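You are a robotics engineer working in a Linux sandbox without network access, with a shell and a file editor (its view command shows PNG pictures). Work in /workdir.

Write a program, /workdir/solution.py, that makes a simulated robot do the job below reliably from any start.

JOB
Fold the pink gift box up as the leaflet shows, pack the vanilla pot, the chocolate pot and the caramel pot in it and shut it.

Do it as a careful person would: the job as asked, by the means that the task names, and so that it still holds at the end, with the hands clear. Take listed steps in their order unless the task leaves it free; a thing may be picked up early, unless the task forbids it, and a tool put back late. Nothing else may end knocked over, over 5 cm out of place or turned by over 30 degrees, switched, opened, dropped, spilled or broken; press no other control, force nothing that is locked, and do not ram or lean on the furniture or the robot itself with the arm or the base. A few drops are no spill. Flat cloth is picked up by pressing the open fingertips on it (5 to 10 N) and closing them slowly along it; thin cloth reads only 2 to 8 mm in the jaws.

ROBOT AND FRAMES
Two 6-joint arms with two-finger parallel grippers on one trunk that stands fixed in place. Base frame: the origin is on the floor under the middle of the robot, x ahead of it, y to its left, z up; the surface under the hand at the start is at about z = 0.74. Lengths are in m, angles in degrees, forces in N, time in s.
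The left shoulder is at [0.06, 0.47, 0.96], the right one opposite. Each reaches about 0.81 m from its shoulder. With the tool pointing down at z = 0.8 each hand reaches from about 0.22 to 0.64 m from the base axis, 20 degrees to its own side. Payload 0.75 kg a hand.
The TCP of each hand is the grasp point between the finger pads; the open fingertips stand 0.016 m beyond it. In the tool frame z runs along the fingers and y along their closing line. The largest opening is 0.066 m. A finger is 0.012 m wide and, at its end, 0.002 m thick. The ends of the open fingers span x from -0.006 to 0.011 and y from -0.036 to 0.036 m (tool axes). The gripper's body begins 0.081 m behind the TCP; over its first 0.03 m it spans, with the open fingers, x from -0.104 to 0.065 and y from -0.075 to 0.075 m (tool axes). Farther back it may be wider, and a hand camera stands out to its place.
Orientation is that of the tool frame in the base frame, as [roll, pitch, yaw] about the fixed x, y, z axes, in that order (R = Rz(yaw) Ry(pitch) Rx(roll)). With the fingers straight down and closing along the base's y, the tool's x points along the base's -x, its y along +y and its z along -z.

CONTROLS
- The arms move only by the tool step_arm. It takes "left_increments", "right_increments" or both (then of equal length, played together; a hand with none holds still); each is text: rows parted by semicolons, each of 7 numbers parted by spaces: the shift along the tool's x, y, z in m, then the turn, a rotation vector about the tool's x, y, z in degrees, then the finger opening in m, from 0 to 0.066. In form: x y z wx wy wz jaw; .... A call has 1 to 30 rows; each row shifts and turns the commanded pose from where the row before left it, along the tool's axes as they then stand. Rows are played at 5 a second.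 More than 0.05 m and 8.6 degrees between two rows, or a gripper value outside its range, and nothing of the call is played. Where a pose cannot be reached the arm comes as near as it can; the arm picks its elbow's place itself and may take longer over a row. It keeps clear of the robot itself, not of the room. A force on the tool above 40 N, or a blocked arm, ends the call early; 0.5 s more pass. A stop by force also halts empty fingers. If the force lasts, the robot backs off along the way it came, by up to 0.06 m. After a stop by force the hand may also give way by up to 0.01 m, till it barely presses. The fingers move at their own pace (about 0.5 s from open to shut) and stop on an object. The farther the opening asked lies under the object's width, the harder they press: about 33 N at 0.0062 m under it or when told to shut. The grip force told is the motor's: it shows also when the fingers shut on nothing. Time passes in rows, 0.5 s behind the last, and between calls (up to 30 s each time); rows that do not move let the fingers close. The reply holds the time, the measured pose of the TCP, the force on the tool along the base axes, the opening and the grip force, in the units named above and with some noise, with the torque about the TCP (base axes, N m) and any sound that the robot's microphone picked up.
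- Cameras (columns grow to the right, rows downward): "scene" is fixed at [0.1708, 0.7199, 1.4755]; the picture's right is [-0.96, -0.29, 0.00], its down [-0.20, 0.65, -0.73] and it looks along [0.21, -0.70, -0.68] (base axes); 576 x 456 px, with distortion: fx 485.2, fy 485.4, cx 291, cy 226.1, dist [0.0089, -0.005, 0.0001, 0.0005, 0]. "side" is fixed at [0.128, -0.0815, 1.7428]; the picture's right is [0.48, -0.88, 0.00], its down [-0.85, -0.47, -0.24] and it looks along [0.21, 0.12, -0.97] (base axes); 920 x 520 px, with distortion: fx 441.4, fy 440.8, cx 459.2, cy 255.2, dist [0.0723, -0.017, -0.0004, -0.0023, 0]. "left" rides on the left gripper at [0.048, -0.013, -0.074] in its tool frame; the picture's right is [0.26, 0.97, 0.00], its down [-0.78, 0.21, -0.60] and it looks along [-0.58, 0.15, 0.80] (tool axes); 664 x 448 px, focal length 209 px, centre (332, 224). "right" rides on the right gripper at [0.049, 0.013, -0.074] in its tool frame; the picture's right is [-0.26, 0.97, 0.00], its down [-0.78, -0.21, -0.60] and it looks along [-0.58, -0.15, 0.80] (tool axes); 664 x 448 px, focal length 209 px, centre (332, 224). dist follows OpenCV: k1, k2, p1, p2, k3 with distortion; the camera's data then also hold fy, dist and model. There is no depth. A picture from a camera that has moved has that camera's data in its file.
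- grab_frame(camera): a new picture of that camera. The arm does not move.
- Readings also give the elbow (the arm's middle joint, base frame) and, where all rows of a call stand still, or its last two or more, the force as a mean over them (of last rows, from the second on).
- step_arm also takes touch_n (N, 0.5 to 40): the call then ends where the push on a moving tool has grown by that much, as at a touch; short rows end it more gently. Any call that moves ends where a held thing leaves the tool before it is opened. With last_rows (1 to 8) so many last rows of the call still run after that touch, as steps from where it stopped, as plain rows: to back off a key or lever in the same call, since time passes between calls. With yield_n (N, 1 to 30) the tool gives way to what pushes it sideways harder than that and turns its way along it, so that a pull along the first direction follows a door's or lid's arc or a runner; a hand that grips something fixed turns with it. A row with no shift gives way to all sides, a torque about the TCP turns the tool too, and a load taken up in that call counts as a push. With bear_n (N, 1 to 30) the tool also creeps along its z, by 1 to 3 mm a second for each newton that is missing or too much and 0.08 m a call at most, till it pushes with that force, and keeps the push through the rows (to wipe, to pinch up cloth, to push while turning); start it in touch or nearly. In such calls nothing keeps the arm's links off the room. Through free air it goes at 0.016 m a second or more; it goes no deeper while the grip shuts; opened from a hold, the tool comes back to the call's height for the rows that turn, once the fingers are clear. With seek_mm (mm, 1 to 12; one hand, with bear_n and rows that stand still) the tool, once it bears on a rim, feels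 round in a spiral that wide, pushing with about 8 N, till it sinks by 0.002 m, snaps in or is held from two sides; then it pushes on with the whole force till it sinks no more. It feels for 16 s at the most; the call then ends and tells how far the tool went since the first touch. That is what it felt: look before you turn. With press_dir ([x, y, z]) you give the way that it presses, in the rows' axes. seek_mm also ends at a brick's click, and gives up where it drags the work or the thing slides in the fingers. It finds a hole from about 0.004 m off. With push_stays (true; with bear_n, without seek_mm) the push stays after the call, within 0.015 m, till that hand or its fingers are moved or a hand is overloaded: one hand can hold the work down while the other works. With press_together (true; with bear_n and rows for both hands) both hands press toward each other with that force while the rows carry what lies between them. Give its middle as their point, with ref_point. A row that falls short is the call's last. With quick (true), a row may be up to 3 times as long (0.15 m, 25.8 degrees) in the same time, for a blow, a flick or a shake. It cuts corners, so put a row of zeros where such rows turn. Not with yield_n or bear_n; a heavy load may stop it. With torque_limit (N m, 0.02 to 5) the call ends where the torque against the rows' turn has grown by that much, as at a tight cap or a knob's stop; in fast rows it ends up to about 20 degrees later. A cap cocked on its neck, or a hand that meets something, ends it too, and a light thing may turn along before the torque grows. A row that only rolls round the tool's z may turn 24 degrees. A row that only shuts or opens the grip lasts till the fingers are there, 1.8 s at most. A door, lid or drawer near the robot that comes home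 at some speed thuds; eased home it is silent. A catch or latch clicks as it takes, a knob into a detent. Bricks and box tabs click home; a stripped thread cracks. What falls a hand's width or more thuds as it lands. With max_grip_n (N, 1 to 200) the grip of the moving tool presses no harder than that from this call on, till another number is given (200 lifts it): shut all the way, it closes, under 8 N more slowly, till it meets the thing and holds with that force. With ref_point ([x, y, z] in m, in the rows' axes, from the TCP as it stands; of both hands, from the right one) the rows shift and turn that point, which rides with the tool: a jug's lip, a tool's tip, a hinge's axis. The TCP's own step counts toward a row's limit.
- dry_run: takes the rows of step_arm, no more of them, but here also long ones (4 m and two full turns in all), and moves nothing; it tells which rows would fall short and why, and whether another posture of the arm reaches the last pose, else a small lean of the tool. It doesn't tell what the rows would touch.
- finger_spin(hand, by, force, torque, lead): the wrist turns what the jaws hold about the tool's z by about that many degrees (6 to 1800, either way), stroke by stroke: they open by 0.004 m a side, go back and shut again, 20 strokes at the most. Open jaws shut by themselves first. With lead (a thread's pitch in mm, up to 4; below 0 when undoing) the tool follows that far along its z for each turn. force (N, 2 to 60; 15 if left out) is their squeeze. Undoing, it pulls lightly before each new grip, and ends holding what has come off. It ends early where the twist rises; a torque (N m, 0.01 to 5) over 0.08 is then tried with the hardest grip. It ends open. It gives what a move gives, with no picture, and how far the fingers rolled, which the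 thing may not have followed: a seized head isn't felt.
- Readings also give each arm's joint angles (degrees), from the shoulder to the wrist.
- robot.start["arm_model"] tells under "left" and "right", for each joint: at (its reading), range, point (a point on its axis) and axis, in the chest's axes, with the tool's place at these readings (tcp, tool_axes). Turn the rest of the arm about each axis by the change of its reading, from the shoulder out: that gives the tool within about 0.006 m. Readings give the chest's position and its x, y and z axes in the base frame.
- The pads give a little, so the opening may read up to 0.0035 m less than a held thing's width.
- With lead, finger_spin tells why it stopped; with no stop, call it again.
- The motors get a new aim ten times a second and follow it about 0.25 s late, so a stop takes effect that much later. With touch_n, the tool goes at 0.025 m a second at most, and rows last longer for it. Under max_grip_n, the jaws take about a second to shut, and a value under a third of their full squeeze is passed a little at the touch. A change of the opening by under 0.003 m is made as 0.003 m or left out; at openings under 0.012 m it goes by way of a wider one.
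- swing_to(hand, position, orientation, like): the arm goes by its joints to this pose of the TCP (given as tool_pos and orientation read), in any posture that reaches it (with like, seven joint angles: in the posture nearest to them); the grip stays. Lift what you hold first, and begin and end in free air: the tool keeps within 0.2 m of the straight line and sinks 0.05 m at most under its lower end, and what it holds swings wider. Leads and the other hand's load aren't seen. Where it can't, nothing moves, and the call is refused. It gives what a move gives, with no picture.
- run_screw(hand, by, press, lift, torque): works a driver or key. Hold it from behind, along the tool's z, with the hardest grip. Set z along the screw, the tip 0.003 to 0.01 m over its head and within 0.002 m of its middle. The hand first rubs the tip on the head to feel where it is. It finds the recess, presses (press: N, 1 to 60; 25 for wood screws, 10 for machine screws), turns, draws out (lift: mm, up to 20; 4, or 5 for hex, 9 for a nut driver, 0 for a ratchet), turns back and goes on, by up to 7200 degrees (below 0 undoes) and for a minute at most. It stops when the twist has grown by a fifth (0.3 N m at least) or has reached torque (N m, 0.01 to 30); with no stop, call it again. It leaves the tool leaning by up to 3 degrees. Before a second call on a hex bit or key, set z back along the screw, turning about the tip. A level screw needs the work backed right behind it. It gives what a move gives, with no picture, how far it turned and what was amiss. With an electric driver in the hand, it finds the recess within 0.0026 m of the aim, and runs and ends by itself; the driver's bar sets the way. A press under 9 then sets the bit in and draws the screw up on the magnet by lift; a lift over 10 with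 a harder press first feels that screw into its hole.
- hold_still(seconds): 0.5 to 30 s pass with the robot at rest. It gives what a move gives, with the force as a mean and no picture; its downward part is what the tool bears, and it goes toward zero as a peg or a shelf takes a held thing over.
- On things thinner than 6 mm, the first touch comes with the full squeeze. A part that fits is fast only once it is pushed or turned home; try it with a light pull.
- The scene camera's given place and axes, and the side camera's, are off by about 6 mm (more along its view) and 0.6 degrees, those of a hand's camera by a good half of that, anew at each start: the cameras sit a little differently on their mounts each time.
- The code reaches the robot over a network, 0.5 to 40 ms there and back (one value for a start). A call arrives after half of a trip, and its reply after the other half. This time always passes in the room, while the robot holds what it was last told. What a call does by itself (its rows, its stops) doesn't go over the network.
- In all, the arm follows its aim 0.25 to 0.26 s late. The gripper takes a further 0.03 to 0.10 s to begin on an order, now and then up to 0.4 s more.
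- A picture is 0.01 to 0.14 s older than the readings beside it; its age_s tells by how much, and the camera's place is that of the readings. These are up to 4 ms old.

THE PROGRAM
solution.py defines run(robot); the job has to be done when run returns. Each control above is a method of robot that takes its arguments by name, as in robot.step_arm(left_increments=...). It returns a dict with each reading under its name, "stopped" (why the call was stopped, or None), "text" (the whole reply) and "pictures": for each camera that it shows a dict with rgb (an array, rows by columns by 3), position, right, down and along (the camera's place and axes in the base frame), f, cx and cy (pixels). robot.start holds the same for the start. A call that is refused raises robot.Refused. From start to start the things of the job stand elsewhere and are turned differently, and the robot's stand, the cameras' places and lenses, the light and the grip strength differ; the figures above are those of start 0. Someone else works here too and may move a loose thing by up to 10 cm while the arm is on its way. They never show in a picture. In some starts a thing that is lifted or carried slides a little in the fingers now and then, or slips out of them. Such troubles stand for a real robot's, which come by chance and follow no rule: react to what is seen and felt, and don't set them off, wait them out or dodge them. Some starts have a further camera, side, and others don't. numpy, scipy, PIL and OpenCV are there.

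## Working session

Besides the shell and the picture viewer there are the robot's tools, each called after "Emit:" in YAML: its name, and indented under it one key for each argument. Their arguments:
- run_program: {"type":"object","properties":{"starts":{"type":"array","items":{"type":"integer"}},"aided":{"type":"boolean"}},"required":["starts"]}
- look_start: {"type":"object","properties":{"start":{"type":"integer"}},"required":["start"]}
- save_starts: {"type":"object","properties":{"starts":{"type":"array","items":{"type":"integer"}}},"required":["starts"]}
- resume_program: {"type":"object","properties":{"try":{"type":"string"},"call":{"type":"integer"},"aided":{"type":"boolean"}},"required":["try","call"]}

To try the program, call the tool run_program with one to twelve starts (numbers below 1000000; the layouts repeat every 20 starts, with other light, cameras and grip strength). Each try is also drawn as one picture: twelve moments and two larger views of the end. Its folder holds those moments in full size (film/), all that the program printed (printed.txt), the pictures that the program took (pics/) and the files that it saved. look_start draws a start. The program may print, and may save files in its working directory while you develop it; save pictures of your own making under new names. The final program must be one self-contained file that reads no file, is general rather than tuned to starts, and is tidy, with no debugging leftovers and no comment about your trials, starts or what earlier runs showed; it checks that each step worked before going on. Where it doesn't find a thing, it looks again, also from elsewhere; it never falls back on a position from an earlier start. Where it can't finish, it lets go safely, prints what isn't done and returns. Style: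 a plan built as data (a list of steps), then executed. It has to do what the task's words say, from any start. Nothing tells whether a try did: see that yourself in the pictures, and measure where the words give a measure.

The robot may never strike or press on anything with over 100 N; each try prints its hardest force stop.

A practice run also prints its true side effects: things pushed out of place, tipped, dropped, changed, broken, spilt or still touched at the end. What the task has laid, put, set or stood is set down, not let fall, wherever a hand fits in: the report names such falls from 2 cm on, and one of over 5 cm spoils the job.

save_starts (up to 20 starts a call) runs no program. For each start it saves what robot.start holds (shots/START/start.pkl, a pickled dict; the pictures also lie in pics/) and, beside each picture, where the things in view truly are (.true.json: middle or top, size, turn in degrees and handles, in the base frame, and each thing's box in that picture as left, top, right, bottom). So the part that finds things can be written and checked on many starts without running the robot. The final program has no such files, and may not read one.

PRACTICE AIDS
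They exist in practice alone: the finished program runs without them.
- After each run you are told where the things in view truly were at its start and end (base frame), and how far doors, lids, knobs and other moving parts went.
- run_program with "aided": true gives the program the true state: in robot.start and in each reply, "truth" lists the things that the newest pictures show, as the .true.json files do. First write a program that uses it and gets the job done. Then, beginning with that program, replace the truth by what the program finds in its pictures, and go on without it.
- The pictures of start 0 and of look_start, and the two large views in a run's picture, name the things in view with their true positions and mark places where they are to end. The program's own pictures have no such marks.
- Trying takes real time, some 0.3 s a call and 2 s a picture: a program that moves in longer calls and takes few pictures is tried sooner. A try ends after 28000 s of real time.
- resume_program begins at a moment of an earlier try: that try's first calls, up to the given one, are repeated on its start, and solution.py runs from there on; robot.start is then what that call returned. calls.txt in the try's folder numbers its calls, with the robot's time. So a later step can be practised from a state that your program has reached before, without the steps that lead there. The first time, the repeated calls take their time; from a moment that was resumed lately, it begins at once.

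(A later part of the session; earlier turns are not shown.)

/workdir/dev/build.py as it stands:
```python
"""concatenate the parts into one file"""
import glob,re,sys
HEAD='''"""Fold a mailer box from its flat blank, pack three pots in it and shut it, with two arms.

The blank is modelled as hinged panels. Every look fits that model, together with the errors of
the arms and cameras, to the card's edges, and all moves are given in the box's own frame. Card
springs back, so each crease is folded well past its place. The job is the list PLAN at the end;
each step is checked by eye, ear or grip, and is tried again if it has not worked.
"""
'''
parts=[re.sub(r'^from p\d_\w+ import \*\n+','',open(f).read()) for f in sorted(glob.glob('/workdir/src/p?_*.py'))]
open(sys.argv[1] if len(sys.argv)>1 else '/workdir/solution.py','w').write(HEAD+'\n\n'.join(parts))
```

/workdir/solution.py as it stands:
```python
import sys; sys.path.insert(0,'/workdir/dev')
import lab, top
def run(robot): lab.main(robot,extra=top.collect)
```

```bash
cd /workdir; python3 dev/build.py; wc -l solution.py; python3 -c "import solution"; diff -r dev/src_098 src -x __pycache__ | head -80; cat dev/sm.sh dev/st.sh; cat dev/top.py
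```

```text
1937 solution.py
diff -r -x __pycache__ dev/src_098/p4_worker.py src/p4_worker.py
137c137
<             self.go(hand, here.opened(jaw), here, here.back(10), here.back(length), slack=np.inf, max_grip_n=200)
---
>             self.go(hand, here, here.opened(jaw), here, here.back(10), here.back(length), slack=np.inf, max_grip_n=200)
diff -r -x __pycache__ dev/src_098/p5_skills.py src/p5_skills.py
95c95
<     wider = min(width + 7, 66)
---
>     wider, held = min(width + 7, 66), width > 47
99c99,101
<     job.inspect(LEFT, **{name: max(angle / 2, 0)})
---
>     job.inspect(LEFT, **{name: roll / 2 if held else job.angle(name) + 4})
>     if not held and job.angle(name) < roll / 2:
>         raise Trouble("the flap has slipped out of the nip")
diff -r -x __pycache__ dev/src_098/p6_ends.py src/p6_ends.py
113a114,115
>     if job.gap_to(hand, aim(84, 58, 42)) > 9:
>         raise Trouble("the finger has not come up on the ridge")
diff -r -x __pycache__ dev/src_098/p7_pots.py src/p7_pots.py
99c99
<     if job.gap_to(RIGHT, grasp) > 4:
---
>     if job.here(RIGHT).point[2] > grasp.point[2] + 4:
#!/bin/bash
# summary of a run: sm.sh 091
for d in /workdir/runs/$1_*; do echo "--- $(basename $d) $(tail -1 $d/out.txt | cut -c1-100)"; awk '/== STEP/{st=$3} /^>>/{print "  ["st"]",last,substr($0,6,125)} /!!/{s=$0; n=gsub(/[a-zA-Z]+ -?[0-9]+!!\(-?[0-9]+\)/,"<&>",s); o=""; while(match(s,/<[^>]*>/)){o=o substr(s,RSTART,RLENGTH); s=substr(s,RSTART+RLENGTH)}; if(o!=po) print "  ["st"]",$1,o; po=o} /Error/{print} /^[0-9]/{last=$1}' $d/out.txt | head -${2:-14}; done
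#!/bin/bash
# st.sh 091 start step [step2]
sed -n "/== STEP $3 /,/== STEP $((${4:-$3}+1)) /p" /workdir/runs/$1_start$2/out.txt | cut -c1-${W:-190} | sed 's/ | $//'
"""practice only: lay pots on their sides, to get pictures of toppled pots"""
import sys; sys.path.insert(0,'/workdir/dev')
from lab import *
def leaning(way,lean,side): return axes_from(cos(lean)*W+sin(lean)*way,side*way)
def room(job,name,aim):
    pts=np.vstack([job.tracker.faces()]+[p+POT_SKIN for n,p in job.tracker.pots.items() if n!=name])
    return all(clearance(job.spot(aim.moved(w=w)).pose@inv(TIP),66*MM,pts)>2*MM for w in(-10,40)) and all(job.reaches(RIGHT,aim.moved(w=w)) for w in(0,90))
def topple(job,name,rng,inbox=False):
    hover_over(job,name); c=box_point(job,job.tracker.pots[name])-21.5*W
    for _ in range(3000):
        side=rng.choice([-1,1]); l=rng.choice([30,40,50,60]); b=rng.choice([10,20,30,40]); 
        if l+b<70 or l+b>90: continue
        h=rng.uniform(-50,50); way=np.array([cos(h),sin(h),0]); ax=leaning(way,l,side); g=Aim(c+10*ax[:,2],ax)
        if room(job,name,g): break
    else: raise Trouble('no grasp')
    for _ in range(3000):
        h=rng.uniform(0,360); a=np.array([cos(h),sin(h),0])
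        p=np.array([rng.uniform(-60,70),rng.uniform(-20,20),0]) if inbox else box_point(job,[rng.uniform(.27,.52),rng.uniform(-.3,-.07),TABLE_Z])
        if min([norm((box_point(job,q)-p)[:2]) for n,q in job.tracker.pots.items() if n!=name])<68: continue
        ax=leaning(a,b,-side); d=Aim(p+(33 if inbox else 41)*W+10*ax[:,2],ax)
        if room(job,name,d): break
    else: raise Trouble('no drop')
    job.travel(RIGHT,g.back(70).opened(66)); job.settle(RIGHT,g); job.go(RIGHT,*[g.opened(j) for j in(58,30,30,30,30,30)],max_grip_n=25)
    job.go(RIGHT,g.moved(w=90)); job.play({RIGHT:job.joint_path(RIGHT,[job.spot(d.moved(w=90))])[0]},free=True); job.glide(RIGHT,d.moved(w=20),step=12); job.go(RIGHT,d,step=5)
    job.go(RIGHT,*[d.opened(66)]*5); job.go(RIGHT,d.moved(w=90)); job.wait(2)
    job.tracker.pots[name]=apply(job.tracker.desk(),(p+50*W)*MM)
    return job.tracker.desk()[:3,:3]@a
def shots(job,name,a,tag):
    pics=[]; th={}
    for shift in ((0,0,0),(0,0,70),(-30,70,40),(60,20,70),(-60,0,100),(-200,0,60)):
        job.travel(RIGHT,job.parking(RIGHT).moved(*shift)); p=job.look(RIGHT); pics.append((cv2.imencode('.png',p.rgb)[1],{k:getattr(p,k) for k in('joints','jaws','told','focal','centre','lens')},pickle.dumps(job.tracker)))
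    th=dict(job.robot.th); pickle.dump((name,a,pics,th),open(f'top_{tag}.pkl','wb'))
    t=th[name+' pot']; say('TOPPLED',name,np.round(np.array(t['centre'])*1000),t['yaw'],t['tilt'],'heading %.0f'%np.degrees(np.arctan2(a[1],a[0])))
    job.tracker.pots[name]=np.array(t['centre'])+.025*W
def collect(job):
    seed=int(abs(job.robot.start['right_tool_pos'][0])*1e5+job.robot.start['pictures']['right']['rgb'].sum()%1000); rng=np.random.default_rng(seed)
    for i in range(3): carry_out(job,PLAN[i])
    job.park(LEFT); job.park(RIGHT)
    pickle.dump(job.tracker.pots,open('homes.pkl','wb'))
    for k,name in enumerate(rng.permutation(list(BERTHS))):
        try: a=topple(job,str(name),rng); shots(job,str(name),a,k)
        except Trouble as e: say('TROUBLE',e); let_go(job)
```

Emit:
run_program:
  starts: [46,47,48,49,50,51,52,53,54,55,56,57]
  aided: false

```text
start 46: the program ran to its end; ended at 1121 s after 556 calls; force stops 0; side effects: none; picture: runs/100_start46/film.png
truly, at the start (base frame, m): pink gift box middle [0.35, 0.162, 0.741], turned -108.0 degrees; vanilla pot middle [0.341, -0.185, 0.771], turned -87.0 degrees; pink gift box inside top [0.354, 0.161, 0.742], turned -108.0 degrees; chocolate pot middle [0.428, -0.161, 0.771], turned -75.0 degrees; caramel pot middle [0.515, -0.138, 0.771], turned -63.0 degrees; pink gift box back wall middle [0.425, 0.138, 0.741], turned to -0.0 degrees (shut 90.0, open 0.0); pink gift box left outer wall middle [0.392, 0.29, 0.741], turned to -0.0 degrees (shut 90.0, open 0.0); pink gift box front wall middle [0.276, 0.187, 0.741], turned to 0.0 degrees (shut 90.0, open 0.0); pink gift box left back ear middle [0.463, 0.257, 0.741], turned to 0.0 degrees (shut 90.0, open 0.0); pink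 gift box left front ear middle [0.316, 0.306, 0.741], turned to -0.0 degrees (shut 90.0, open 0.0); pink gift box left wall top middle [0.402, 0.318, 0.741], turned to -0.0 degrees (shut 90.0, open 0.0); pink gift box lid middle [0.499, 0.113, 0.741], turned to -0.0 degrees (shut 90.0, open 0.0); pink gift box left inner wall middle [0.411, 0.346, 0.741], turned to -0.0 degrees (shut 90.0, open 0.0); pink gift box left lid wing middle [0.537, 0.225, 0.741], turned to 0.0 degrees (shut 90.0, open 0.0); pink gift box right outer wall middle [0.308, 0.035, 0.741], turned to -0.0 degrees (shut 90.0, open 0.0); pink gift box right back ear middle [0.384, 0.019, 0.741], turned to 0.0 degrees (shut 90.0, open 0.0)
truly, at the end (base frame, m): pink gift box middle [0.338, 0.07, 0.741], turned -91.0 degrees; vanilla pot middle [0.341, 0.13, 0.763], turned -84.0 degrees; pink gift box inside top [0.342, 0.07, 0.742], turned -91.0 degrees; chocolate pot middle [0.341, 0.071, 0.763], turned -72.0 degrees; caramel pot middle [0.34, 0.013, 0.763], turned -60.0 degrees; pink gift box right wall top middle [0.336, -0.034, 0.797], turned to 94.2 degrees (shut 90.0, open 0.0); pink gift box right outer wall middle [0.336, -0.036, 0.769], turned to 89.5 degrees (shut 90.0, open 0.0); pink gift box right lid wing middle [0.336, -0.028, 0.774], turned to 88.9 degrees (shut 90.0, open 0.0); pink gift box right front ear middle [0.307, -0.033, 0.768], turned to 89.4 degrees (shut 90.0, open 0.0); pink gift box right inner wall middle [0.337, -0.031, 0.769], turned to 85.1 degrees (shut 90.0, open 0.0); pink gift box right back ear middle [0.365, -0.034, 0.767], turned to 89.5 degrees (shut 90.0, open 0.0); pot board middle [0.428, -0.161, 0.745], turned -75.0 degrees; pink gift box left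 wall top middle [0.34, 0.174, 0.797], turned to 95.0 degrees (shut 90.0, open 0.0); pink gift box left outer wall middle [0.34, 0.176, 0.769], turned to 89.5 degrees (shut 90.0, open 0.0); pink gift box lid middle [0.338, 0.07, 0.795], turned to 91.0 degrees (shut 90.0, open 0.0); pink gift box left front ear middle [0.311, 0.174, 0.768], turned to 89.4 degrees (shut 90.0, open 0.0)
truly, parts that move: pink gift box back wall turns from 90 (shut) to 0 (open) degrees: -0 at the start, -0.1 to 143.5 on the way, 91.4 at the end; pink gift box left outer wall turns from 90 (shut) to 0 (open) degrees: -0 at the start, -1.2 to 90.5 on the way, 89.5 at the end; pink gift box front wall turns from 90 (shut) to 0 (open) degrees: 0 at the start, 0 to 147.8 on the way, 89.1 at the end; pink gift box left back ear turns from 90 (shut) to 0 (open) degrees: 0 at the start, -6.4 to 146.3 on the way, 89.5 at the end; pink gift box left front ear turns from 90 (shut) to 0 (open) degrees: -0 at the start, -24.1 to 160.5 on the way, 89.4 at the end; pink gift box left wall top turns from 90 (shut) to 0 (open) degrees: -0 at the start, -2.5 to 96.8 on the way, 95 at the end; pink gift box lid turns from 90 (shut) to 0 (open) degrees: -0 at the start, -69.5 to 91 on the way, 91 at the end; pink gift box left inner wall turns from 90 (shut) to 0 (open) degrees: -0 at the start, -0 to 137.9 on the way, 84.1 at the end
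Done: find the blank
Done: find the pots
Done: slide the blank between the hands
  start the front wall: the flap has slipped out of the nip
  start the front wall: the flap has slipped out of the nip
Done: start the front wall
Done: raise the front wall
  start the left wing: the flap has slipped out of the nip
Done: start the left wing
Done: start the left end
Done: start the right end
Done: lift the back wall
Done: raise the back wall
Done: fold in the left back ear
Done: fold in the left front ear
Done: fold in the right back ear
Done: fold in the right front ear
Done: stand the front wall upright
Done: raise the right end wall
Done: lock the right end wall
Done: raise the left end wall
Done: lock the left end wall
Done: slide the box to the pots
Done: pack the vanilla pot
Done: pack the chocolate pot
Done: pack the caramel pot
Done: fold the lid's wings
Done: fold the tuck flap
Done: put the wings inside the end walls
Done: put the tuck flap inside the front wall
Done: press the lid shut

start 47: the program ran to its end; ended at 1089 s after 344 calls; force stops 0; side effects: gift box front is still touched; picture: runs/100_start47/film.png
truly, at the start (base frame, m): pink gift box middle [0.346, 0.188, 0.741], turned -103.0 degrees; vanilla pot middle [0.355, -0.174, 0.771], turned -106.0 degrees; pink gift box inside top [0.35, 0.187, 0.742], turned -103.0 degrees; chocolate pot middle [0.445, -0.18, 0.771], turned -94.0 degrees; caramel pot middle [0.535, -0.186, 0.771], turned -82.0 degrees; pink gift box right inner wall middle [0.303, -0.002, 0.741], turned to -0.0 degrees (shut 90.0, open 0.0); pot board middle [0.445, -0.18, 0.745], turned -94.0 degrees; pink gift box right wall top middle [0.31, 0.027, 0.741], turned to -0.0 degrees (shut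 90.0, open 0.0); pink gift box right outer wall middle [0.317, 0.057, 0.741], turned to -0.0 degrees (shut 90.0, open 0.0); pink gift box right back ear middle [0.394, 0.048, 0.741], turned to 0.0 degrees (shut 90.0, open 0.0); pink gift box front wall middle [0.269, 0.205, 0.741], turned to 0.0 degrees (shut 90.0, open 0.0); pink gift box right front ear middle [0.243, 0.082, 0.741], turned to -0.0 degrees (shut 90.0, open 0.0); pink gift box back wall middle [0.423, 0.17, 0.741], turned to -0.0 degrees (shut 90.0, open 0.0); pink gift box right lid wing middle [0.474, 0.037, 0.741], turned to 0.0 degrees (shut 90.0, open 0.0); pink gift box left front ear middle [0.298, 0.327, 0.741], turned to -0.0 degrees (shut 90.0, open 0.0); pink gift box left outer wall middle [0.376, 0.318, 0.741], turned to -0.0 degrees (shut 90.0, open 0.0)
truly, at the end (base frame, m): pink gift box middle [0.247, 0.003, 0.741], turned -77.0 degrees; vanilla pot middle [0.355, -0.174, 0.771], turned -106.0 degrees; pink gift box inside top [0.251, 0.004, 0.742], turned -77.0 degrees; chocolate pot middle [0.445, -0.18, 0.771], turned -94.0 degrees; caramel pot middle [0.535, -0.186, 0.771], turned -82.0 degrees; pink gift box right lid wing middle [0.371, -0.09, 0.827], turned to 0.0 degrees (shut 90.0, open 0.0); pink gift box right inner wall middle [0.273, -0.112, 0.801], turned to 72.8 degrees (shut 90.0, open 0.0); pink gift box right wall top middle [0.278, -0.135, 0.787], turned to 30.2 degrees (shut 90.0, open 0.0); pink gift box right outer wall middle [0.274, -0.118, 0.763], turned to 50.8 degrees (shut 90.0, open 0.0); pink gift box right front ear middle [0.242, -0.104, 0.767], turned to 89.3 degrees (shut 90.0, open 0.0); pink gift box lid middle [0.345, 0.025, 0.826], turned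 to -43.8 degrees (shut 90.0, open 0.0); pink gift box tuck flap middle [0.404, 0.038, 0.87], turned to -0.9 degrees (shut 90.0, open 0.0); pink gift box back wall middle [0.301, 0.015, 0.769], turned to 80.5 degrees (shut 90.0, open 0.0); pot board middle [0.445, -0.18, 0.745], turned -94.0 degrees; pink gift box front wall middle [0.197, -0.008, 0.769], turned to 90.4 degrees (shut 90.0, open 0.0); pink gift box left lid wing middle [0.318, 0.14, 0.829], turned to 9.4 degrees (shut 90.0, open 0.0)
truly, parts that move: pink gift box right inner wall turns from 90 (shut) to 0 (open) degrees: -0 at the start, -0.5 to 137.5 on the way, 72.8 at the end; pink gift box right wall top turns from 90 (shut) to 0 (open) degrees: -0 at the start, -4.4 to 54.9 on the way, 30.2 at the end; pink gift box right outer wall turns from 90 (shut) to 0 (open) degrees: -0 at the start, -0.2 to 90.5 on the way, 50.8 at the end; pink gift box right back ear turns from 90 (shut) to 0 (open) degrees: 0 at the start, -1.3 to 151.4 on the way, 88.4 at the end; pink gift box front wall turns from 90 (shut) to 0 (open) degrees: 0 at the start, 0 to 147.4 on the way, 90.4 at the end; pink gift box right front ear turns from 90 (shut) to 0 (open) degrees: -0 at the start, -22.7 to 152.3 on the way, 89.3 at the end; pink gift box back wall turns from 90 (shut) to 0 (open) degrees: -0 at the start, -0 to 147.1 on the way, 80.5 at the end; pink gift box right lid wing turns from 90 (shut) to 0 (open) degrees: 0 at the start, 0 to 0.2 on the way, 0 at the end
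Done: find the blank
Done: find the pots
Done: slide the blank between the hands
Done: start the front wall
Done: raise the front wall
Done: start the left wing
Done: start the left end
Done: start the right end
Done: lift the back wall
Done: raise the back wall
Done: fold in the left back ear
Done: fold in the left front ear
  fold in the right back ear: not folded far enough: right back ear
  fold in the right back ear: not folded far enough: right back ear
  fold in the right back ear: not folded far enough: right back ear
Done: fold in the right back ear
Done: fold in the right front ear
Done: stand the front wall upright
Done: raise the right end wall
  lock the right end wall: the finger has not come up on the ridge
  lock the right end wall: an arm is held up
  lock the right end wall: the box is not in sight
  lock the right end wall: the box is not in sight
Not done: lock the right end wall; raise the left end wall; lock the left end wall; slide the box to the pots; pack the vanilla pot; pack the chocolate pot; pack the caramel pot; fold the lid's wings; fold the tuck flap; put the wings inside the end walls; put the tuck flap inside the front wall; press the lid shut

start 48: the program ran to its end; ended at 1037 s after 501 calls; force stops 0; side effects: none; picture: runs/100_start48/film.png
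truly, at the start (base frame, m): pink gift box middle [0.313, 0.146, 0.741], turned -102.0 degrees; vanilla pot middle [0.302, -0.168, 0.771], turned -112.0 degrees; pink gift box inside top [0.316, 0.145, 0.742], turned -102.0 degrees; chocolate pot middle [0.391, -0.183, 0.771], turned -100.0 degrees; caramel pot middle [0.48, -0.198, 0.771], turned -88.0 degrees; pot board middle [0.391, -0.183, 0.745], turned -100.0 degrees; pink gift box back wall middle [0.39, 0.13, 0.741], turned to -0.0 degrees (shut 90.0, open 0.0); pink gift box right inner wall middle [0.273, -0.044, 0.741], turned to -0.0 degrees (shut 90.0, open 0.0); pink gift box right lid wing middle [0.443, -0.002, 0.741], turned to 0.0 degrees (shut 90.0, open 0.0); pink gift box right back ear middle [0.363, 0.007, 0.741], turned to 0.0 degrees (shut 90.0, open 0.0); pink gift box front wall middle [0.235, 0.162, 0.741], turned to 0.0 degrees (shut 90.0, open 0.0); pink gift box right outer wall middle [0.285, 0.015, 0.741], turned to -0.0 degrees (shut 90.0, open 0.0); pink gift box right wall top middle [0.279, -0.015, 0.741], turned to -0.0 degrees (shut 90.0, open 0.0); pink gift box lid middle [0.466, 0.114, 0.741], turned to -0.0 degrees (shut 90.0, open 0.0); pink gift box right front ear middle [0.211, 0.039, 0.741], turned to -0.0 degrees (shut 90.0, open 0.0); pink gift box left back ear middle [0.414, 0.253, 0.741], turned to 0.0 degrees (shut 90.0, open 0.0)
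truly, at the end (base frame, m): pink gift box middle [0.339, 0.071, 0.741], turned -90.0 degrees; vanilla pot middle [0.341, 0.13, 0.763], turned -109.0 degrees; pink gift box inside top [0.343, 0.071, 0.742], turned -90.0 degrees; chocolate pot middle [0.34, 0.073, 0.763], turned -96.0 degrees; caramel pot middle [0.34, 0.015, 0.763], turned -84.0 degrees; pink gift box right wall top middle [0.338, -0.032, 0.797], turned to 87.5 degrees (shut 90.0, open 0.0); pink gift box right outer wall middle [0.338, -0.035, 0.769], turned to 89.5 degrees (shut 90.0, open 0.0); pink gift box right front ear middle [0.309, -0.032, 0.768], turned to 89.4 degrees (shut 90.0, open 0.0); pink gift box right lid wing middle [0.338, -0.027, 0.774], turned to 88.9 degrees (shut 90.0, open 0.0); pink gift box right inner wall middle [0.338, -0.03, 0.77], turned to 91.8 degrees (shut 90.0, open 0.0); pot board middle [0.391, -0.183, 0.745], turned -100.0 degrees; pink gift box right back ear middle [0.367, -0.032, 0.767], turned to 89.5 degrees (shut 90.0, open 0.0); pink gift box left wall top middle [0.339, 0.175, 0.797], turned to 94.4 degrees (shut 90.0, open 0.0); pink gift box left outer wall middle [0.339, 0.177, 0.769], turned to 89.5 degrees (shut 90.0, open 0.0); pink gift box left front ear middle [0.31, 0.175, 0.768], turned to 89.4 degrees (shut 90.0, open 0.0); pink gift box lid middle [0.338, 0.071, 0.795], turned to 91.2 degrees (shut 90.0, open 0.0)
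truly, parts that move: pink gift box back wall turns from 90 (shut) to 0 (open) degrees: -0 at the start, -0.1 to 147 on the way, 91.2 at the end; pink gift box right inner wall turns from 90 (shut) to 0 (open) degrees: -0 at the start, -0 to 131.7 on the way, 91.8 at the end; pink gift box right lid wing turns from 90 (shut) to 0 (open) degrees: 0 at the start, -0.5 to 114.2 on the way, 88.9 at the end; pink gift box right back ear turns from 90 (shut) to 0 (open) degrees: 0 at the start, -1.3 to 147.3 on the way, 89.5 at the end; pink gift box front wall turns from 90 (shut) to 0 (open) degrees: 0 at the start, 0 to 147.8 on the way, 89.3 at the end; pink gift box right outer wall turns from 90 (shut) to 0 (open) degrees: -0 at the start, -0.2 to 90.5 on the way, 89.5 at the end; pink gift box right wall top turns from 90 (shut) to 0 (open) degrees: -0 at the start, -2.4 to 89.8 on the way, 87.5 at the end; pink gift box lid turns from 90 (shut) to 0 (open) degrees: -0 at the start, -73.5 to 91.2 on the way, 91.2 at the end
Done: find the blank
  find the pots: 0.0661 is not a number from 0 to 0.066
  while letting go: 0.0661 is not a number from 0 to 0.066
Done: find the pots
Done: slide the blank between the hands
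  start the front wall: the flap has slipped out of the nip
Done: start the front wall
Done: raise the front wall
  start the left wing: the flap has slipped out of the nip
Done: start the left wing
Done: start the left end
  start the right end: the flap has slipped out of the nip
Done: start the right end
Done: lift the back wall
Done: raise the back wall
Done: fold in the left back ear
Done: fold in the left front ear
Done: fold in the right back ear
Done: fold in the right front ear
Done: stand the front wall upright
Done: raise the right end wall
Done: lock the right end wall
Done: raise the left end wall
Done: lock the left end wall
Done: slide the box to the pots
Done: pack the vanilla pot
Done: pack the chocolate pot
Done: pack the caramel pot
Done: fold the lid's wings
Done: fold the tuck flap
Done: put the wings inside the end walls
Done: put the tuck flap inside the front wall
Done: press the lid shut

start 49: the program ran to its end; ended at 915 s after 429 calls; force stops 0; side effects: none; picture: runs/100_start49/film.png
truly, at the start (base frame, m): pink gift box middle [0.357, 0.144, 0.741], turned -98.0 degrees; vanilla pot middle [0.311, -0.142, 0.771], turned -118.0 degrees; pink gift box inside top [0.361, 0.143, 0.742], turned -98.0 degrees; chocolate pot middle [0.397, -0.166, 0.771], turned -106.0 degrees; caramel pot middle [0.484, -0.19, 0.771], turned -94.0 degrees; pot board middle [0.397, -0.166, 0.745], turned -106.0 degrees; pink gift box right inner wall middle [0.328, -0.048, 0.741], turned to -0.0 degrees (shut 90.0, open 0.0); pink gift box front wall middle [0.279, 0.156, 0.741], turned to 0.0 degrees (shut 90.0, open 0.0); pink gift box right wall top middle [0.332, -0.018, 0.741], turned to -0.0 degrees (shut 90.0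, open 0.0); pink gift box back wall middle [0.435, 0.132, 0.741], turned to -0.0 degrees (shut 90.0, open 0.0); pink gift box right outer wall middle [0.337, 0.012, 0.741], turned to -0.0 degrees (shut 90.0, open 0.0); pink gift box right front ear middle [0.262, 0.031, 0.741], turned to -0.0 degrees (shut 90.0, open 0.0); pink gift box right back ear middle [0.415, 0.009, 0.741], turned to 0.0 degrees (shut 90.0, open 0.0); pink gift box right lid wing middle [0.496, 0.004, 0.741], turned to 0.0 degrees (shut 90.0, open 0.0); pink gift box left front ear middle [0.298, 0.28, 0.741], turned to -0.0 degrees (shut 90.0, open 0.0); pink gift box left outer wall middle [0.376, 0.277, 0.741], turned to -0.0 degrees (shut 90.0, open 0.0)
truly, at the end (base frame, m): pink gift box middle [0.329, 0.072, 0.741], turned -90.0 degrees; vanilla pot middle [0.331, 0.132, 0.763], turned -116.0 degrees; pink gift box inside top [0.333, 0.072, 0.742], turned -90.0 degrees; chocolate pot middle [0.329, 0.073, 0.763], turned -102.0 degrees; caramel pot middle [0.33, 0.015, 0.763], turned -91.0 degrees; pink gift box right wall top middle [0.329, -0.032, 0.797], turned to 94.2 degrees (shut 90.0, open 0.0); pink gift box right outer wall middle [0.329, -0.034, 0.769], turned to 89.5 degrees (shut 90.0, open 0.0); pink gift box right lid wing middle [0.329, -0.026, 0.774], turned to 88.9 degrees (shut 90.0, open 0.0); pink gift box right front ear middle [0.3, -0.032, 0.768], turned to 89.5 degrees (shut 90.0, open 0.0); pot board middle [0.397, -0.166, 0.745], turned -106.0 degrees; pink gift box right back ear middle [0.357, -0.032, 0.767], turned to 89.5 degrees (shut 90.0, open 0.0); pink gift box left wall top middle [0.329, 0.175, 0.797], turned to 87.0 degrees (shut 90.0, open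 0.0); pink gift box lid middle [0.329, 0.072, 0.795], turned to 91.0 degrees (shut 90.0, open 0.0); pink gift box left outer wall middle [0.329, 0.178, 0.769], turned to 89.5 degrees (shut 90.0, open 0.0); pink gift box left front ear middle [0.3, 0.175, 0.768], turned to 89.4 degrees (shut 90.0, open 0.0); pink gift box left inner wall middle [0.329, 0.173, 0.77], turned to 92.2 degrees (shut 90.0, open 0.0)
truly, parts that move: pink gift box right inner wall turns from 90 (shut) to 0 (open) degrees: -0 at the start, -0.5 to 138.1 on the way, 85 at the end; pink gift box front wall turns from 90 (shut) to 0 (open) degrees: 0 at the start, 0 to 150 on the way, 89.1 at the end; pink gift box right wall top turns from 90 (shut) to 0 (open) degrees: -0 at the start, -0.7 to 97.2 on the way, 94.2 at the end; pink gift box back wall turns from 90 (shut) to 0 (open) degrees: -0 at the start, -0.1 to 145 on the way, 91.3 at the end; pink gift box right outer wall turns from 90 (shut) to 0 (open) degrees: -0 at the start, -0.2 to 90.5 on the way, 89.5 at the end; pink gift box right front ear turns from 90 (shut) to 0 (open) degrees: -0 at the start, -27.7 to 152.9 on the way, 89.5 at the end; pink gift box right back ear turns from 90 (shut) to 0 (open) degrees: 0 at the start, -1.3 to 147.2 on the way, 89.5 at the end; pink gift box right lid wing turns from 90 (shut) to 0 (open) degrees: 0 at the start, -0.9 to 114.8 on the way, 88.9 at the end
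Done: find the blank
Done: find the pots
Done: slide the blank between the hands
Done: start the front wall
Done: raise the front wall
Done: start the left wing
Done: start the left end
Done: start the right end
Done: lift the back wall
Done: raise the back wall
Done: fold in the left back ear
Done: fold in the left front ear
Done: fold in the right back ear
Done: fold in the right front ear
Done: stand the front wall upright
Done: raise the right end wall
Done: lock the right end wall
Done: raise the left end wall
Done: lock the left end wall
Done: slide the box to the pots
Done: pack the vanilla pot
Done: pack the chocolate pot
Done: pack the caramel pot
Done: fold the lid's wings
Done: fold the tuck flap
Done: put the wings inside the end walls
Done: put the tuck flap inside the front wall
Done: press the lid shut

start 50: the program ran to its end; ended at 1058 s after 481 calls; force stops 0; side effects: none; picture: runs/100_start50/film.png
truly, at the start (base frame, m): pink gift box middle [0.313, 0.194, 0.741], turned -77.0 degrees; vanilla pot middle [0.329, -0.191, 0.771], turned -95.0 degrees; pink gift box inside top [0.317, 0.195, 0.742], turned -77.0 degrees; chocolate pot middle [0.418, -0.18, 0.771], turned -83.0 degrees; caramel pot middle [0.507, -0.17, 0.771], turned -71.0 degrees; pot board middle [0.418, -0.18, 0.745], turned -83.0 degrees; pink gift box right inner wall middle [0.357, 0.005, 0.741], turned to -0.0 degrees (shut 90.0, open 0.0); pink gift box front wall middle [0.236, 0.176, 0.741], turned to 0.0 degrees (shut 90.0, open 0.0); pink gift box back wall middle [0.39, 0.212, 0.741], turned to -0.0 degrees (shut 90.0, open 0.0); pink gift box right outer wall middle [0.344, 0.064, 0.741], turned to -0.0 degrees (shut 90.0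, open 0.0); pink gift box right front ear middle [0.266, 0.054, 0.741], turned to -0.0 degrees (shut 90.0, open 0.0); pink gift box right back ear middle [0.417, 0.089, 0.741], turned to 0.0 degrees (shut 90.0, open 0.0); pink gift box right wall top middle [0.351, 0.034, 0.741], turned to -0.0 degrees (shut 90.0, open 0.0); pink gift box lid middle [0.466, 0.23, 0.741], turned to -0.0 degrees (shut 90.0, open 0.0); pink gift box left outer wall middle [0.283, 0.325, 0.741], turned to -0.0 degrees (shut 90.0, open 0.0); pink gift box left front ear middle [0.209, 0.299, 0.741], turned to -0.0 degrees (shut 90.0, open 0.0)
truly, at the end (base frame, m): pink gift box middle [0.346, 0.064, 0.741], turned -85.0 degrees; vanilla pot middle [0.344, 0.124, 0.763], turned -93.0 degrees; pink gift box inside top [0.35, 0.065, 0.742], turned -85.0 degrees; chocolate pot middle [0.35, 0.065, 0.763], turned -78.0 degrees; caramel pot middle [0.352, 0.006, 0.763], turned -66.0 degrees; pink gift box right wall top middle [0.355, -0.039, 0.797], turned to 94.4 degrees (shut 90.0, open 0.0); pink gift box right front ear middle [0.326, -0.041, 0.768], turned to 89.4 degrees (shut 90.0, open 0.0); pink gift box right outer wall middle [0.355, -0.041, 0.769], turned to 89.5 degrees (shut 90.0, open 0.0); pink gift box right lid wing middle [0.354, -0.033, 0.774], turned to 88.9 degrees (shut 90.0, open 0.0); pink gift box right inner wall middle [0.355, -0.036, 0.769], turned to 84.8 degrees (shut 90.0, open 0.0); pink gift box right back ear middle [0.383, -0.037, 0.767], turned to 89.5 degrees (shut 90.0, open 0.0); pot board middle [0.418, -0.18, 0.745], turned -83.0 degrees; pink gift box left wall top middle [0.338, 0.168, 0.797], turned to 92.5 degrees (shut 90.0, open 0.0);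 pink gift box lid middle [0.346, 0.064, 0.795], turned to 91.1 degrees (shut 90.0, open 0.0); pink gift box left outer wall middle [0.338, 0.17, 0.769], turned to 89.5 degrees (shut 90.0, open 0.0); pink gift box front wall middle [0.295, 0.06, 0.769], turned to 89.2 degrees (shut 90.0, open 0.0)
truly, parts that move: pink gift box right inner wall turns from 90 (shut) to 0 (open) degrees: -0 at the start, -0 to 136.9 on the way, 84.8 at the end; pink gift box front wall turns from 90 (shut) to 0 (open) degrees: 0 at the start, 0 to 148 on the way, 89.2 at the end; pink gift box back wall turns from 90 (shut) to 0 (open) degrees: -0 at the start, -0.1 to 145.6 on the way, 91.2 at the end; pink gift box right outer wall turns from 90 (shut) to 0 (open) degrees: -0 at the start, -0.2 to 90.6 on the way, 89.5 at the end; pink gift box right front ear turns from 90 (shut) to 0 (open) degrees: -0 at the start, -24.4 to 154.4 on the way, 89.4 at the end; pink gift box right back ear turns from 90 (shut) to 0 (open) degrees: 0 at the start, -1.3 to 147.6 on the way, 89.5 at the end; pink gift box right wall top turns from 90 (shut) to 0 (open) degrees: -0 at the start, -1.9 to 96.2 on the way, 94.4 at the end; pink gift box lid turns from 90 (shut) to 0 (open) degrees: -0 at the start, -69.1 to 91.2 on the way, 91.1 at the end
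Done: find the blank
Done: find the pots
Done: slide the blank between the hands
  start the front wall: the flap has slipped out of the nip
Done: start the front wall
Done: raise the front wall
Done: start the left wing
Done: start the left end
  start the right end: the flap has slipped out of the nip
Done: start the right end
Done: lift the back wall
Done: raise the back wall
Done: fold in the left back ear
Done: fold in the left front ear
Done: fold in the right back ear
Done: fold in the right front ear
Done: stand the front wall upright
Done: raise the right end wall
Done: lock the right end wall
Done: raise the left end wall
Done: lock the left end wall
Done: slide the box to the pots
Done: pack the vanilla pot
Done: pack the chocolate pot
Done: pack the caramel pot
Done: fold the lid's wings
Done: fold the tuck flap
Done: put the wings inside the end walls
Done: put the tuck flap inside the front wall
Done: press the lid shut

start 51: the program ran to its end; ended at 998 s after 477 calls; force stops 0; side effects: none; picture: runs/100_start51/film.png
truly, at the start (base frame, m): pink gift box middle [0.304, 0.181, 0.741], turned -110.0 degrees; vanilla pot middle [0.298, -0.178, 0.771], turned -100.0 degrees; pink gift box inside top [0.308, 0.179, 0.742], turned -110.0 degrees; chocolate pot middle [0.388, -0.176, 0.771], turned -88.0 degrees; caramel pot middle [0.478, -0.173, 0.771], turned -76.0 degrees; pink gift box back wall middle [0.378, 0.154, 0.741], turned to -0.0 degrees (shut 90.0, open 0.0); pink gift box right back ear middle [0.334, 0.036, 0.741], turned to 0.0 degrees (shut 90.0, open 0.0); pink gift box right outer wall middle [0.258, 0.055, 0.741], turned to -0.0 degrees (shut 90.0, open 0.0); pink gift box lid middle [0.451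, 0.127, 0.741], turned to -0.0 degrees (shut 90.0, open 0.0); pink gift box right lid wing middle [0.412, 0.015, 0.741], turned to 0.0 degrees (shut 90.0, open 0.0); pink gift box right wall top middle [0.248, 0.026, 0.741], turned to -0.0 degrees (shut 90.0, open 0.0); pink gift box front wall middle [0.23, 0.207, 0.741], turned to 0.0 degrees (shut 90.0, open 0.0); pot board middle [0.388, -0.176, 0.745], turned -88.0 degrees; pink gift box right front ear middle [0.188, 0.089, 0.741], turned to -0.0 degrees (shut 90.0, open 0.0); pink gift box right inner wall middle [0.238, -0.002, 0.741], turned to -0.0 degrees (shut 90.0, open 0.0); pink gift box left back ear middle [0.42, 0.272, 0.741], turned to 0.0 degrees (shut 90.0, open 0.0)
truly, at the end (base frame, m): pink gift box middle [0.336, 0.069, 0.741], turned -88.0 degrees; vanilla pot middle [0.333, 0.124, 0.763], turned -96.0 degrees; pink gift box inside top [0.34, 0.069, 0.742], turned -88.0 degrees; chocolate pot middle [0.337, 0.069, 0.763], turned -83.0 degrees; caramel pot middle [0.338, 0.009, 0.763], turned -70.0 degrees; pink gift box right wall top middle [0.339, -0.035, 0.797], turned to 90.4 degrees (shut 90.0, open 0.0); pot board middle [0.388, -0.176, 0.745], turned -88.0 degrees; pink gift box right outer wall middle [0.339, -0.037, 0.769], turned to 89.5 degrees (shut 90.0, open 0.0); pink gift box right lid wing middle [0.338, -0.029, 0.774], turned to 88.9 degrees (shut 90.0, open 0.0); pink gift box right front ear middle [0.31, -0.036, 0.768], turned to 89.4 degrees (shut 90.0, open 0.0); pink gift box right inner wall middle [0.339, -0.032, 0.77], turned to 88.8 degrees (shut 90.0, open 0.0); pink gift box right back ear middle [0.367, -0.034, 0.767], turned to 89.5 degrees (shut 90.0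, open 0.0); pink gift box left wall top middle [0.332, 0.172, 0.797], turned to 93.2 degrees (shut 90.0, open 0.0); pink gift box left outer wall middle [0.332, 0.175, 0.769], turned to 89.5 degrees (shut 90.0, open 0.0); pink gift box lid middle [0.336, 0.069, 0.795], turned to 91.0 degrees (shut 90.0, open 0.0); pink gift box left front ear middle [0.303, 0.171, 0.768], turned to 89.4 degrees (shut 90.0, open 0.0)
truly, parts that move: pink gift box back wall turns from 90 (shut) to 0 (open) degrees: -0 at the start, -0.1 to 144.4 on the way, 91.3 at the end; pink gift box right back ear turns from 90 (shut) to 0 (open) degrees: 0 at the start, -1.3 to 149.1 on the way, 89.5 at the end; pink gift box right outer wall turns from 90 (shut) to 0 (open) degrees: -0 at the start, -0.1 to 90.5 on the way, 89.5 at the end; pink gift box lid turns from 90 (shut) to 0 (open) degrees: -0 at the start, -67.9 to 91.1 on the way, 91 at the end; pink gift box right lid wing turns from 90 (shut) to 0 (open) degrees: 0 at the start, -0.4 to 114.5 on the way, 88.9 at the end; pink gift box right wall top turns from 90 (shut) to 0 (open) degrees: -0 at the start, -1 to 92.6 on the way, 90.4 at the end; pink gift box front wall turns from 90 (shut) to 0 (open) degrees: 0 at the start, 0 to 148 on the way, 89.1 at the end; pink gift box right front ear turns from 90 (shut) to 0 (open) degrees: -0 at the start, -24.3 to 149.3 on the way, 89.4 at the end
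Done: find the blank
Done: find the pots
Done: slide the blank between the hands
  start the front wall: the flap has slipped out of the nip
Done: start the front wall
Done: raise the front wall
Done: start the left wing
Done: start the left end
  start the right end: the flap has slipped out of the nip
Done: start the right end
Done: lift the back wall
Done: raise the back wall
Done: fold in the left back ear
Done: fold in the left front ear
Done: fold in the right back ear
Done: fold in the right front ear
Done: stand the front wall upright
Done: raise the right end wall
Done: lock the right end wall
Done: raise the left end wall
Done: lock the left end wall
Done: slide the box to the pots
Done: pack the vanilla pot
Done: pack the chocolate pot
Done: pack the caramel pot
Done: fold the lid's wings
Done: fold the tuck flap
Done: put the wings inside the end walls
Done: put the tuck flap inside the front wall
Done: press the lid shut

start 52: the program ran to its end; ended at 1015 s after 480 calls; force stops 0; side effects: none; picture: runs/100_start52/film.png
truly, at the start (base frame, m): pink gift box middle [0.332, 0.143, 0.741], turned -79.0 degrees; vanilla pot middle [0.33, -0.176, 0.771], turned -95.0 degrees; pink gift box inside top [0.335, 0.144, 0.742], turned -79.0 degrees; chocolate pot middle [0.42, -0.165, 0.771], turned -83.0 degrees; caramel pot middle [0.509, -0.155, 0.771], turned -71.0 degrees; pink gift box front wall middle [0.254, 0.129, 0.741], turned to 0.0 degrees (shut 90.0, open 0.0); pink gift box back wall middle [0.409, 0.158, 0.741], turned to -0.0 degrees (shut 90.0, open 0.0); pink gift box right outer wall middle [0.356, 0.011, 0.741], turned to -0.0 degrees (shut 90.0, open 0.0); pink gift box right front ear middle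 [0.279, 0.005, 0.741], turned to -0.0 degrees (shut 90.0, open 0.0); pink gift box right back ear middle [0.431, 0.034, 0.741], turned to 0.0 degrees (shut 90.0, open 0.0); pot board middle [0.42, -0.165, 0.745], turned -83.0 degrees; pink gift box right wall top middle [0.362, -0.018, 0.741], turned to -0.0 degrees (shut 90.0, open 0.0); pink gift box right inner wall middle [0.367, -0.048, 0.741], turned to -0.0 degrees (shut 90.0, open 0.0); pink gift box left outer wall middle [0.307, 0.275, 0.741], turned to -0.0 degrees (shut 90.0, open 0.0); pink gift box lid middle [0.486, 0.172, 0.741], turned to -0.0 degrees (shut 90.0, open 0.0); pink gift box left front ear middle [0.233, 0.252, 0.741], turned to -0.0 degrees (shut 90.0, open 0.0)
truly, at the end (base frame, m): pink gift box middle [0.346, 0.075, 0.741], turned -93.0 degrees; vanilla pot middle [0.349, 0.136, 0.763], turned -92.0 degrees; pink gift box inside top [0.35, 0.075, 0.742], turned -93.0 degrees; chocolate pot middle [0.348, 0.079, 0.763], turned -80.0 degrees; caramel pot middle [0.345, 0.019, 0.763], turned -69.0 degrees; pink gift box right wall top middle [0.34, -0.028, 0.797], turned to 88.4 degrees (shut 90.0, open 0.0); pink gift box right outer wall middle [0.34, -0.03, 0.769], turned to 89.5 degrees (shut 90.0, open 0.0); pink gift box right lid wing middle [0.34, -0.022, 0.774], turned to 88.9 degrees (shut 90.0, open 0.0); pink gift box right front ear middle [0.311, -0.026, 0.768], turned to 89.4 degrees (shut 90.0, open 0.0); pink gift box right inner wall middle [0.341, -0.025, 0.77], turned to 90.9 degrees (shut 90.0, open 0.0); pot board middle [0.42, -0.165, 0.745], turned -83.0 degrees; pink gift box left wall top middle [0.352, 0.179, 0.797], turned to 86.6 degrees (shut 90.0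, open 0.0); pink gift box left front ear middle [0.323, 0.181, 0.768], turned to 89.4 degrees (shut 90.0, open 0.0); pink gift box left outer wall middle [0.352, 0.181, 0.769], turned to 89.5 degrees (shut 90.0, open 0.0); pink gift box left inner wall middle [0.352, 0.176, 0.77], turned to 92.7 degrees (shut 90.0, open 0.0); pink gift box left lid wing middle [0.352, 0.173, 0.774], turned to 88.9 degrees (shut 90.0, open 0.0)
truly, parts that move: pink gift box front wall turns from 90 (shut) to 0 (open) degrees: 0 at the start, 0 to 149.3 on the way, 89.2 at the end; pink gift box back wall turns from 90 (shut) to 0 (open) degrees: -0 at the start, -0.1 to 143.5 on the way, 91.2 at the end; pink gift box right outer wall turns from 90 (shut) to 0 (open) degrees: -0 at the start, -1.5 to 90.5 on the way, 89.5 at the end; pink gift box right front ear turns from 90 (shut) to 0 (open) degrees: -0 at the start, -27.7 to 149.1 on the way, 89.4 at the end; pink gift box right back ear turns from 90 (shut) to 0 (open) degrees: 0 at the start, -1.3 to 148.6 on the way, 89.5 at the end; pink gift box right wall top turns from 90 (shut) to 0 (open) degrees: -0 at the start, -2.6 to 90.2 on the way, 88.4 at the end; pink gift box right inner wall turns from 90 (shut) to 0 (open) degrees: -0 at the start, -0 to 132.4 on the way, 90.9 at the end; pink gift box left outer wall turns from 90 (shut) to 0 (open) degrees: -0 at the start, -0.5 to 90.5 on the way, 89.5 at the end
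Done: find the blank
Done: find the pots
Done: slide the blank between the hands
Done: start the front wall
Done: raise the front wall
Done: start the left wing
Done: start the left end
  start the right end: the flap has slipped out of the nip
Done: start the right end
Done: lift the back wall
Done: raise the back wall
Done: fold in the left back ear
Done: fold in the left front ear
Done: fold in the right back ear
Done: fold in the right front ear
Done: stand the front wall upright
Done: raise the right end wall
Done: lock the right end wall
Done: raise the left end wall
Done: lock the left end wall
Done: slide the box to the pots
Done: pack the vanilla pot
Done: pack the chocolate pot
Done: pack the caramel pot
Done: fold the lid's wings
Done: fold the tuck flap
Done: put the wings inside the end walls
Done: put the tuck flap inside the front wall
Done: press the lid shut

start 53: the program ran to its end; ended at 900 s after 430 calls; force stops 0; side effects: none; picture: runs/100_start53/film.png
truly, at the start (base frame, m): pink gift box middle [0.334, 0.161, 0.741], turned -109.0 degrees; vanilla pot middle [0.351, -0.203, 0.771], turned -89.0 degrees; pink gift box inside top [0.337, 0.16, 0.742], turned -109.0 degrees; chocolate pot middle [0.438, -0.182, 0.771], turned -77.0 degrees; caramel pot middle [0.526, -0.162, 0.771], turned -65.0 degrees; pink gift box back wall middle [0.408, 0.135, 0.741], turned to -0.0 degrees (shut 90.0, open 0.0); pink gift box right outer wall middle [0.289, 0.034, 0.741], turned to -0.0 degrees (shut 90.0, open 0.0); pink gift box right back ear middle [0.365, 0.017, 0.741], turned to 0.0 degrees (shut 90.0, open 0.0); pink gift box right wall top middle [0.279, 0.006, 0.741], turned to -0.0 degrees (shut 90.0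, open 0.0); pink gift box front wall middle [0.259, 0.187, 0.741], turned to 0.0 degrees (shut 90.0, open 0.0); pink gift box right front ear middle [0.219, 0.068, 0.741], turned to -0.0 degrees (shut 90.0, open 0.0); pink gift box right inner wall middle [0.27, -0.022, 0.741], turned to -0.0 degrees (shut 90.0, open 0.0); pink gift box lid middle [0.482, 0.109, 0.741], turned to -0.0 degrees (shut 90.0, open 0.0); pink gift box right lid wing middle [0.444, -0.003, 0.741], turned to 0.0 degrees (shut 90.0, open 0.0); pink gift box left back ear middle [0.448, 0.254, 0.741], turned to 0.0 degrees (shut 90.0, open 0.0); pink gift box left outer wall middle [0.378, 0.287, 0.741], turned to -0.0 degrees (shut 90.0, open 0.0)
truly, at the end (base frame, m): pink gift box middle [0.331, 0.069, 0.741], turned -88.0 degrees; vanilla pot middle [0.332, 0.127, 0.763], turned -87.0 degrees; pink gift box inside top [0.335, 0.069, 0.742], turned -88.0 degrees; chocolate pot middle [0.333, 0.072, 0.763], turned -74.0 degrees; caramel pot middle [0.335, 0.011, 0.763], turned -62.0 degrees; pink gift box right wall top middle [0.334, -0.035, 0.797], turned to 87.2 degrees (shut 90.0, open 0.0); pink gift box right outer wall middle [0.334, -0.037, 0.769], turned to 89.5 degrees (shut 90.0, open 0.0); pink gift box right lid wing middle [0.334, -0.029, 0.774], turned to 88.9 degrees (shut 90.0, open 0.0); pink gift box right front ear middle [0.305, -0.035, 0.768], turned to 89.4 degrees (shut 90.0, open 0.0); pink gift box right inner wall middle [0.334, -0.032, 0.77], turned to 92.1 degrees (shut 90.0, open 0.0); pot board middle [0.438, -0.182, 0.745], turned -77.0 degrees; pink gift box left wall top middle [0.329, 0.173, 0.797], turned to 87.3 degrees (shut 90.0, open 0.0); pink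 gift box lid middle [0.332, 0.069, 0.795], turned to 91.4 degrees (shut 90.0, open 0.0); pink gift box left outer wall middle [0.328, 0.175, 0.769], turned to 89.5 degrees (shut 90.0, open 0.0); pink gift box left front ear middle [0.299, 0.172, 0.768], turned to 89.4 degrees (shut 90.0, open 0.0); pink gift box left inner wall middle [0.329, 0.17, 0.77], turned to 92.0 degrees (shut 90.0, open 0.0)
truly, parts that move: pink gift box back wall turns from 90 (shut) to 0 (open) degrees: -0 at the start, -0.1 to 145.3 on the way, 91 at the end; pink gift box right outer wall turns from 90 (shut) to 0 (open) degrees: -0 at the start, -0.2 to 90.5 on the way, 89.5 at the end; pink gift box right back ear turns from 90 (shut) to 0 (open) degrees: 0 at the start, -1.3 to 149.8 on the way, 89.4 at the end; pink gift box right wall top turns from 90 (shut) to 0 (open) degrees: -0 at the start, -0.4 to 91.2 on the way, 87.2 at the end; pink gift box front wall turns from 90 (shut) to 0 (open) degrees: 0 at the start, 0 to 147.6 on the way, 89.4 at the end; pink gift box right front ear turns from 90 (shut) to 0 (open) degrees: -0 at the start, -23.5 to 152.4 on the way, 89.4 at the end; pink gift box right inner wall turns from 90 (shut) to 0 (open) degrees: -0 at the start, -0 to 139.2 on the way, 92.1 at the end; pink gift box lid turns from 90 (shut) to 0 (open) degrees: -0 at the start, -69.2 to 91.5 on the way, 91.4 at the end
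Done: find the blank
Done: find the pots
Done: slide the blank between the hands
Done: start the front wall
Done: raise the front wall
Done: start the left wing
Done: start the left end
Done: start the right end
Done: lift the back wall
Done: raise the back wall
Done: fold in the left back ear
Done: fold in the left front ear
Done: fold in the right back ear
Done: fold in the right front ear
Done: stand the front wall upright
Done: raise the right end wall
Done: lock the right end wall
Done: raise the left end wall
Done: lock the left end wall
Done: slide the box to the pots
Done: pack the vanilla pot
Done: pack the chocolate pot
Done: pack the caramel pot
Done: fold the lid's wings
Done: fold the tuck flap
Done: put the wings inside the end walls
Done: put the tuck flap inside the front wall
Done: press the lid shut

start 54: the program ran to its end; ended at 855 s after 386 calls; force stops 0; side effects: none; picture: runs/100_start54/film.png
truly, at the start (base frame, m): pink gift box middle [0.329, 0.191, 0.741], turned -113.0 degrees; vanilla pot middle [0.308, -0.147, 0.771], turned -122.0 degrees; pink gift box inside top [0.333, 0.19, 0.742], turned -113.0 degrees; chocolate pot middle [0.392, -0.178, 0.771], turned -110.0 degrees; caramel pot middle [0.477, -0.209, 0.771], turned -98.0 degrees; pink gift box back wall middle [0.402, 0.16, 0.741], turned to -0.0 degrees (shut 90.0, open 0.0); pot board middle [0.392, -0.178, 0.745], turned -110.0 degrees; pink gift box lid middle [0.473, 0.129, 0.741], turned to -0.0 degrees (shut 90.0, open 0.0); pink gift box right back ear middle [0.351, 0.045, 0.741], turned to 0.0 degrees (shut 90.0, open 0.0); pink gift box left back ear middle [0.45, 0.276, 0.741], turned to 0.0 degrees (shut 90.0, open 0.0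); pink gift box front wall middle [0.257, 0.222, 0.741], turned to 0.0 degrees (shut 90.0, open 0.0); pink gift box right inner wall middle [0.253, 0.013, 0.741], turned to -0.0 degrees (shut 90.0, open 0.0); pink gift box right outer wall middle [0.276, 0.068, 0.741], turned to -0.0 degrees (shut 90.0, open 0.0); pink gift box left outer wall middle [0.382, 0.314, 0.741], turned to -0.0 degrees (shut 90.0, open 0.0); pink gift box right lid wing middle [0.428, 0.02, 0.741], turned to 0.0 degrees (shut 90.0, open 0.0); pink gift box left lid wing middle [0.521, 0.237, 0.741], turned to 0.0 degrees (shut 90.0, open 0.0)
truly, at the end (base frame, m): pink gift box middle [0.248, 0.133, 0.741], turned -102.0 degrees; vanilla pot middle [0.308, -0.147, 0.771], turned -122.0 degrees; pink gift box inside top [0.251, 0.132, 0.742], turned -102.0 degrees; chocolate pot middle [0.392, -0.178, 0.771], turned -110.0 degrees; caramel pot middle [0.477, -0.209, 0.771], turned -98.0 degrees; pink gift box left lid wing middle [0.35, 0.232, 0.839], turned to 12.7 degrees (shut 90.0, open 0.0); pink gift box left wall top middle [0.276, 0.271, 0.787], turned to 29.4 degrees (shut 90.0, open 0.0); pink gift box right lid wing middle [0.307, 0.0, 0.836], turned to -1.2 degrees (shut 90.0, open 0.0); pink gift box left inner wall middle [0.271, 0.247, 0.801], turned to 74.7 degrees (shut 90.0, open 0.0); pot board middle [0.392, -0.178, 0.745], turned -110.0 degrees; pink gift box left outer wall middle [0.272, 0.254, 0.763], turned to 51.8 degrees (shut 90.0, open 0.0); pink gift box left back ear middle [0.297, 0.23, 0.768], turned to 86.8 degrees (shut 90.0, open 0.0); pink gift box left front ear middle [0.239, 0.241, 0.768], turned to 89.5 degrees (shut 90.0, open 0.0); pink gift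 box right wall top middle [0.227, 0.031, 0.797], turned to 88.0 degrees (shut 90.0, open 0.0); pink gift box right back ear middle [0.255, 0.026, 0.768], turned to 89.4 degrees (shut 90.0, open 0.0); pink gift box right outer wall middle [0.226, 0.029, 0.769], turned to 89.5 degrees (shut 90.0, open 0.0)
truly, parts that move: pink gift box back wall turns from 90 (shut) to 0 (open) degrees: -0 at the start, -0.1 to 145.9 on the way, 89.5 at the end; pink gift box lid turns from 90 (shut) to 0 (open) degrees: -0 at the start, -71.7 to 6.8 on the way, -39.8 at the end; pink gift box right back ear turns from 90 (shut) to 0 (open) degrees: 0 at the start, -1.3 to 147.6 on the way, 89.4 at the end; pink gift box left back ear turns from 90 (shut) to 0 (open) degrees: 0 at the start, -11.2 to 145.3 on the way, 86.8 at the end; pink gift box front wall turns from 90 (shut) to 0 (open) degrees: 0 at the start, 0 to 148.2 on the way, 88.4 at the end; pink gift box right inner wall turns from 90 (shut) to 0 (open) degrees: -0 at the start, -0.1 to 134.8 on the way, 91.2 at the end; pink gift box right outer wall turns from 90 (shut) to 0 (open) degrees: -0 at the start, -0.2 to 90.5 on the way, 89.5 at the end; pink gift box left outer wall turns from 90 (shut) to 0 (open) degrees: -0 at the start, -1.9 to 90.5 on the way, 51.8 at the end
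Done: find the blank
Done: find the pots
Done: slide the blank between the hands
Done: start the front wall
Done: raise the front wall
Done: start the left wing
Done: start the left end
Done: start the right end
Done: lift the back wall
Done: raise the back wall
Done: fold in the left back ear
Done: fold in the left front ear
Done: fold in the right back ear
Done: fold in the right front ear
Done: stand the front wall upright
Done: raise the right end wall
Done: lock the right end wall
Done: raise the left end wall
  lock the left end wall: the tab has not clicked
  lock the left end wall: the right hand cannot reach there
  lock the left end wall: the right hand cannot reach there
  lock the left end wall: an arm is held up
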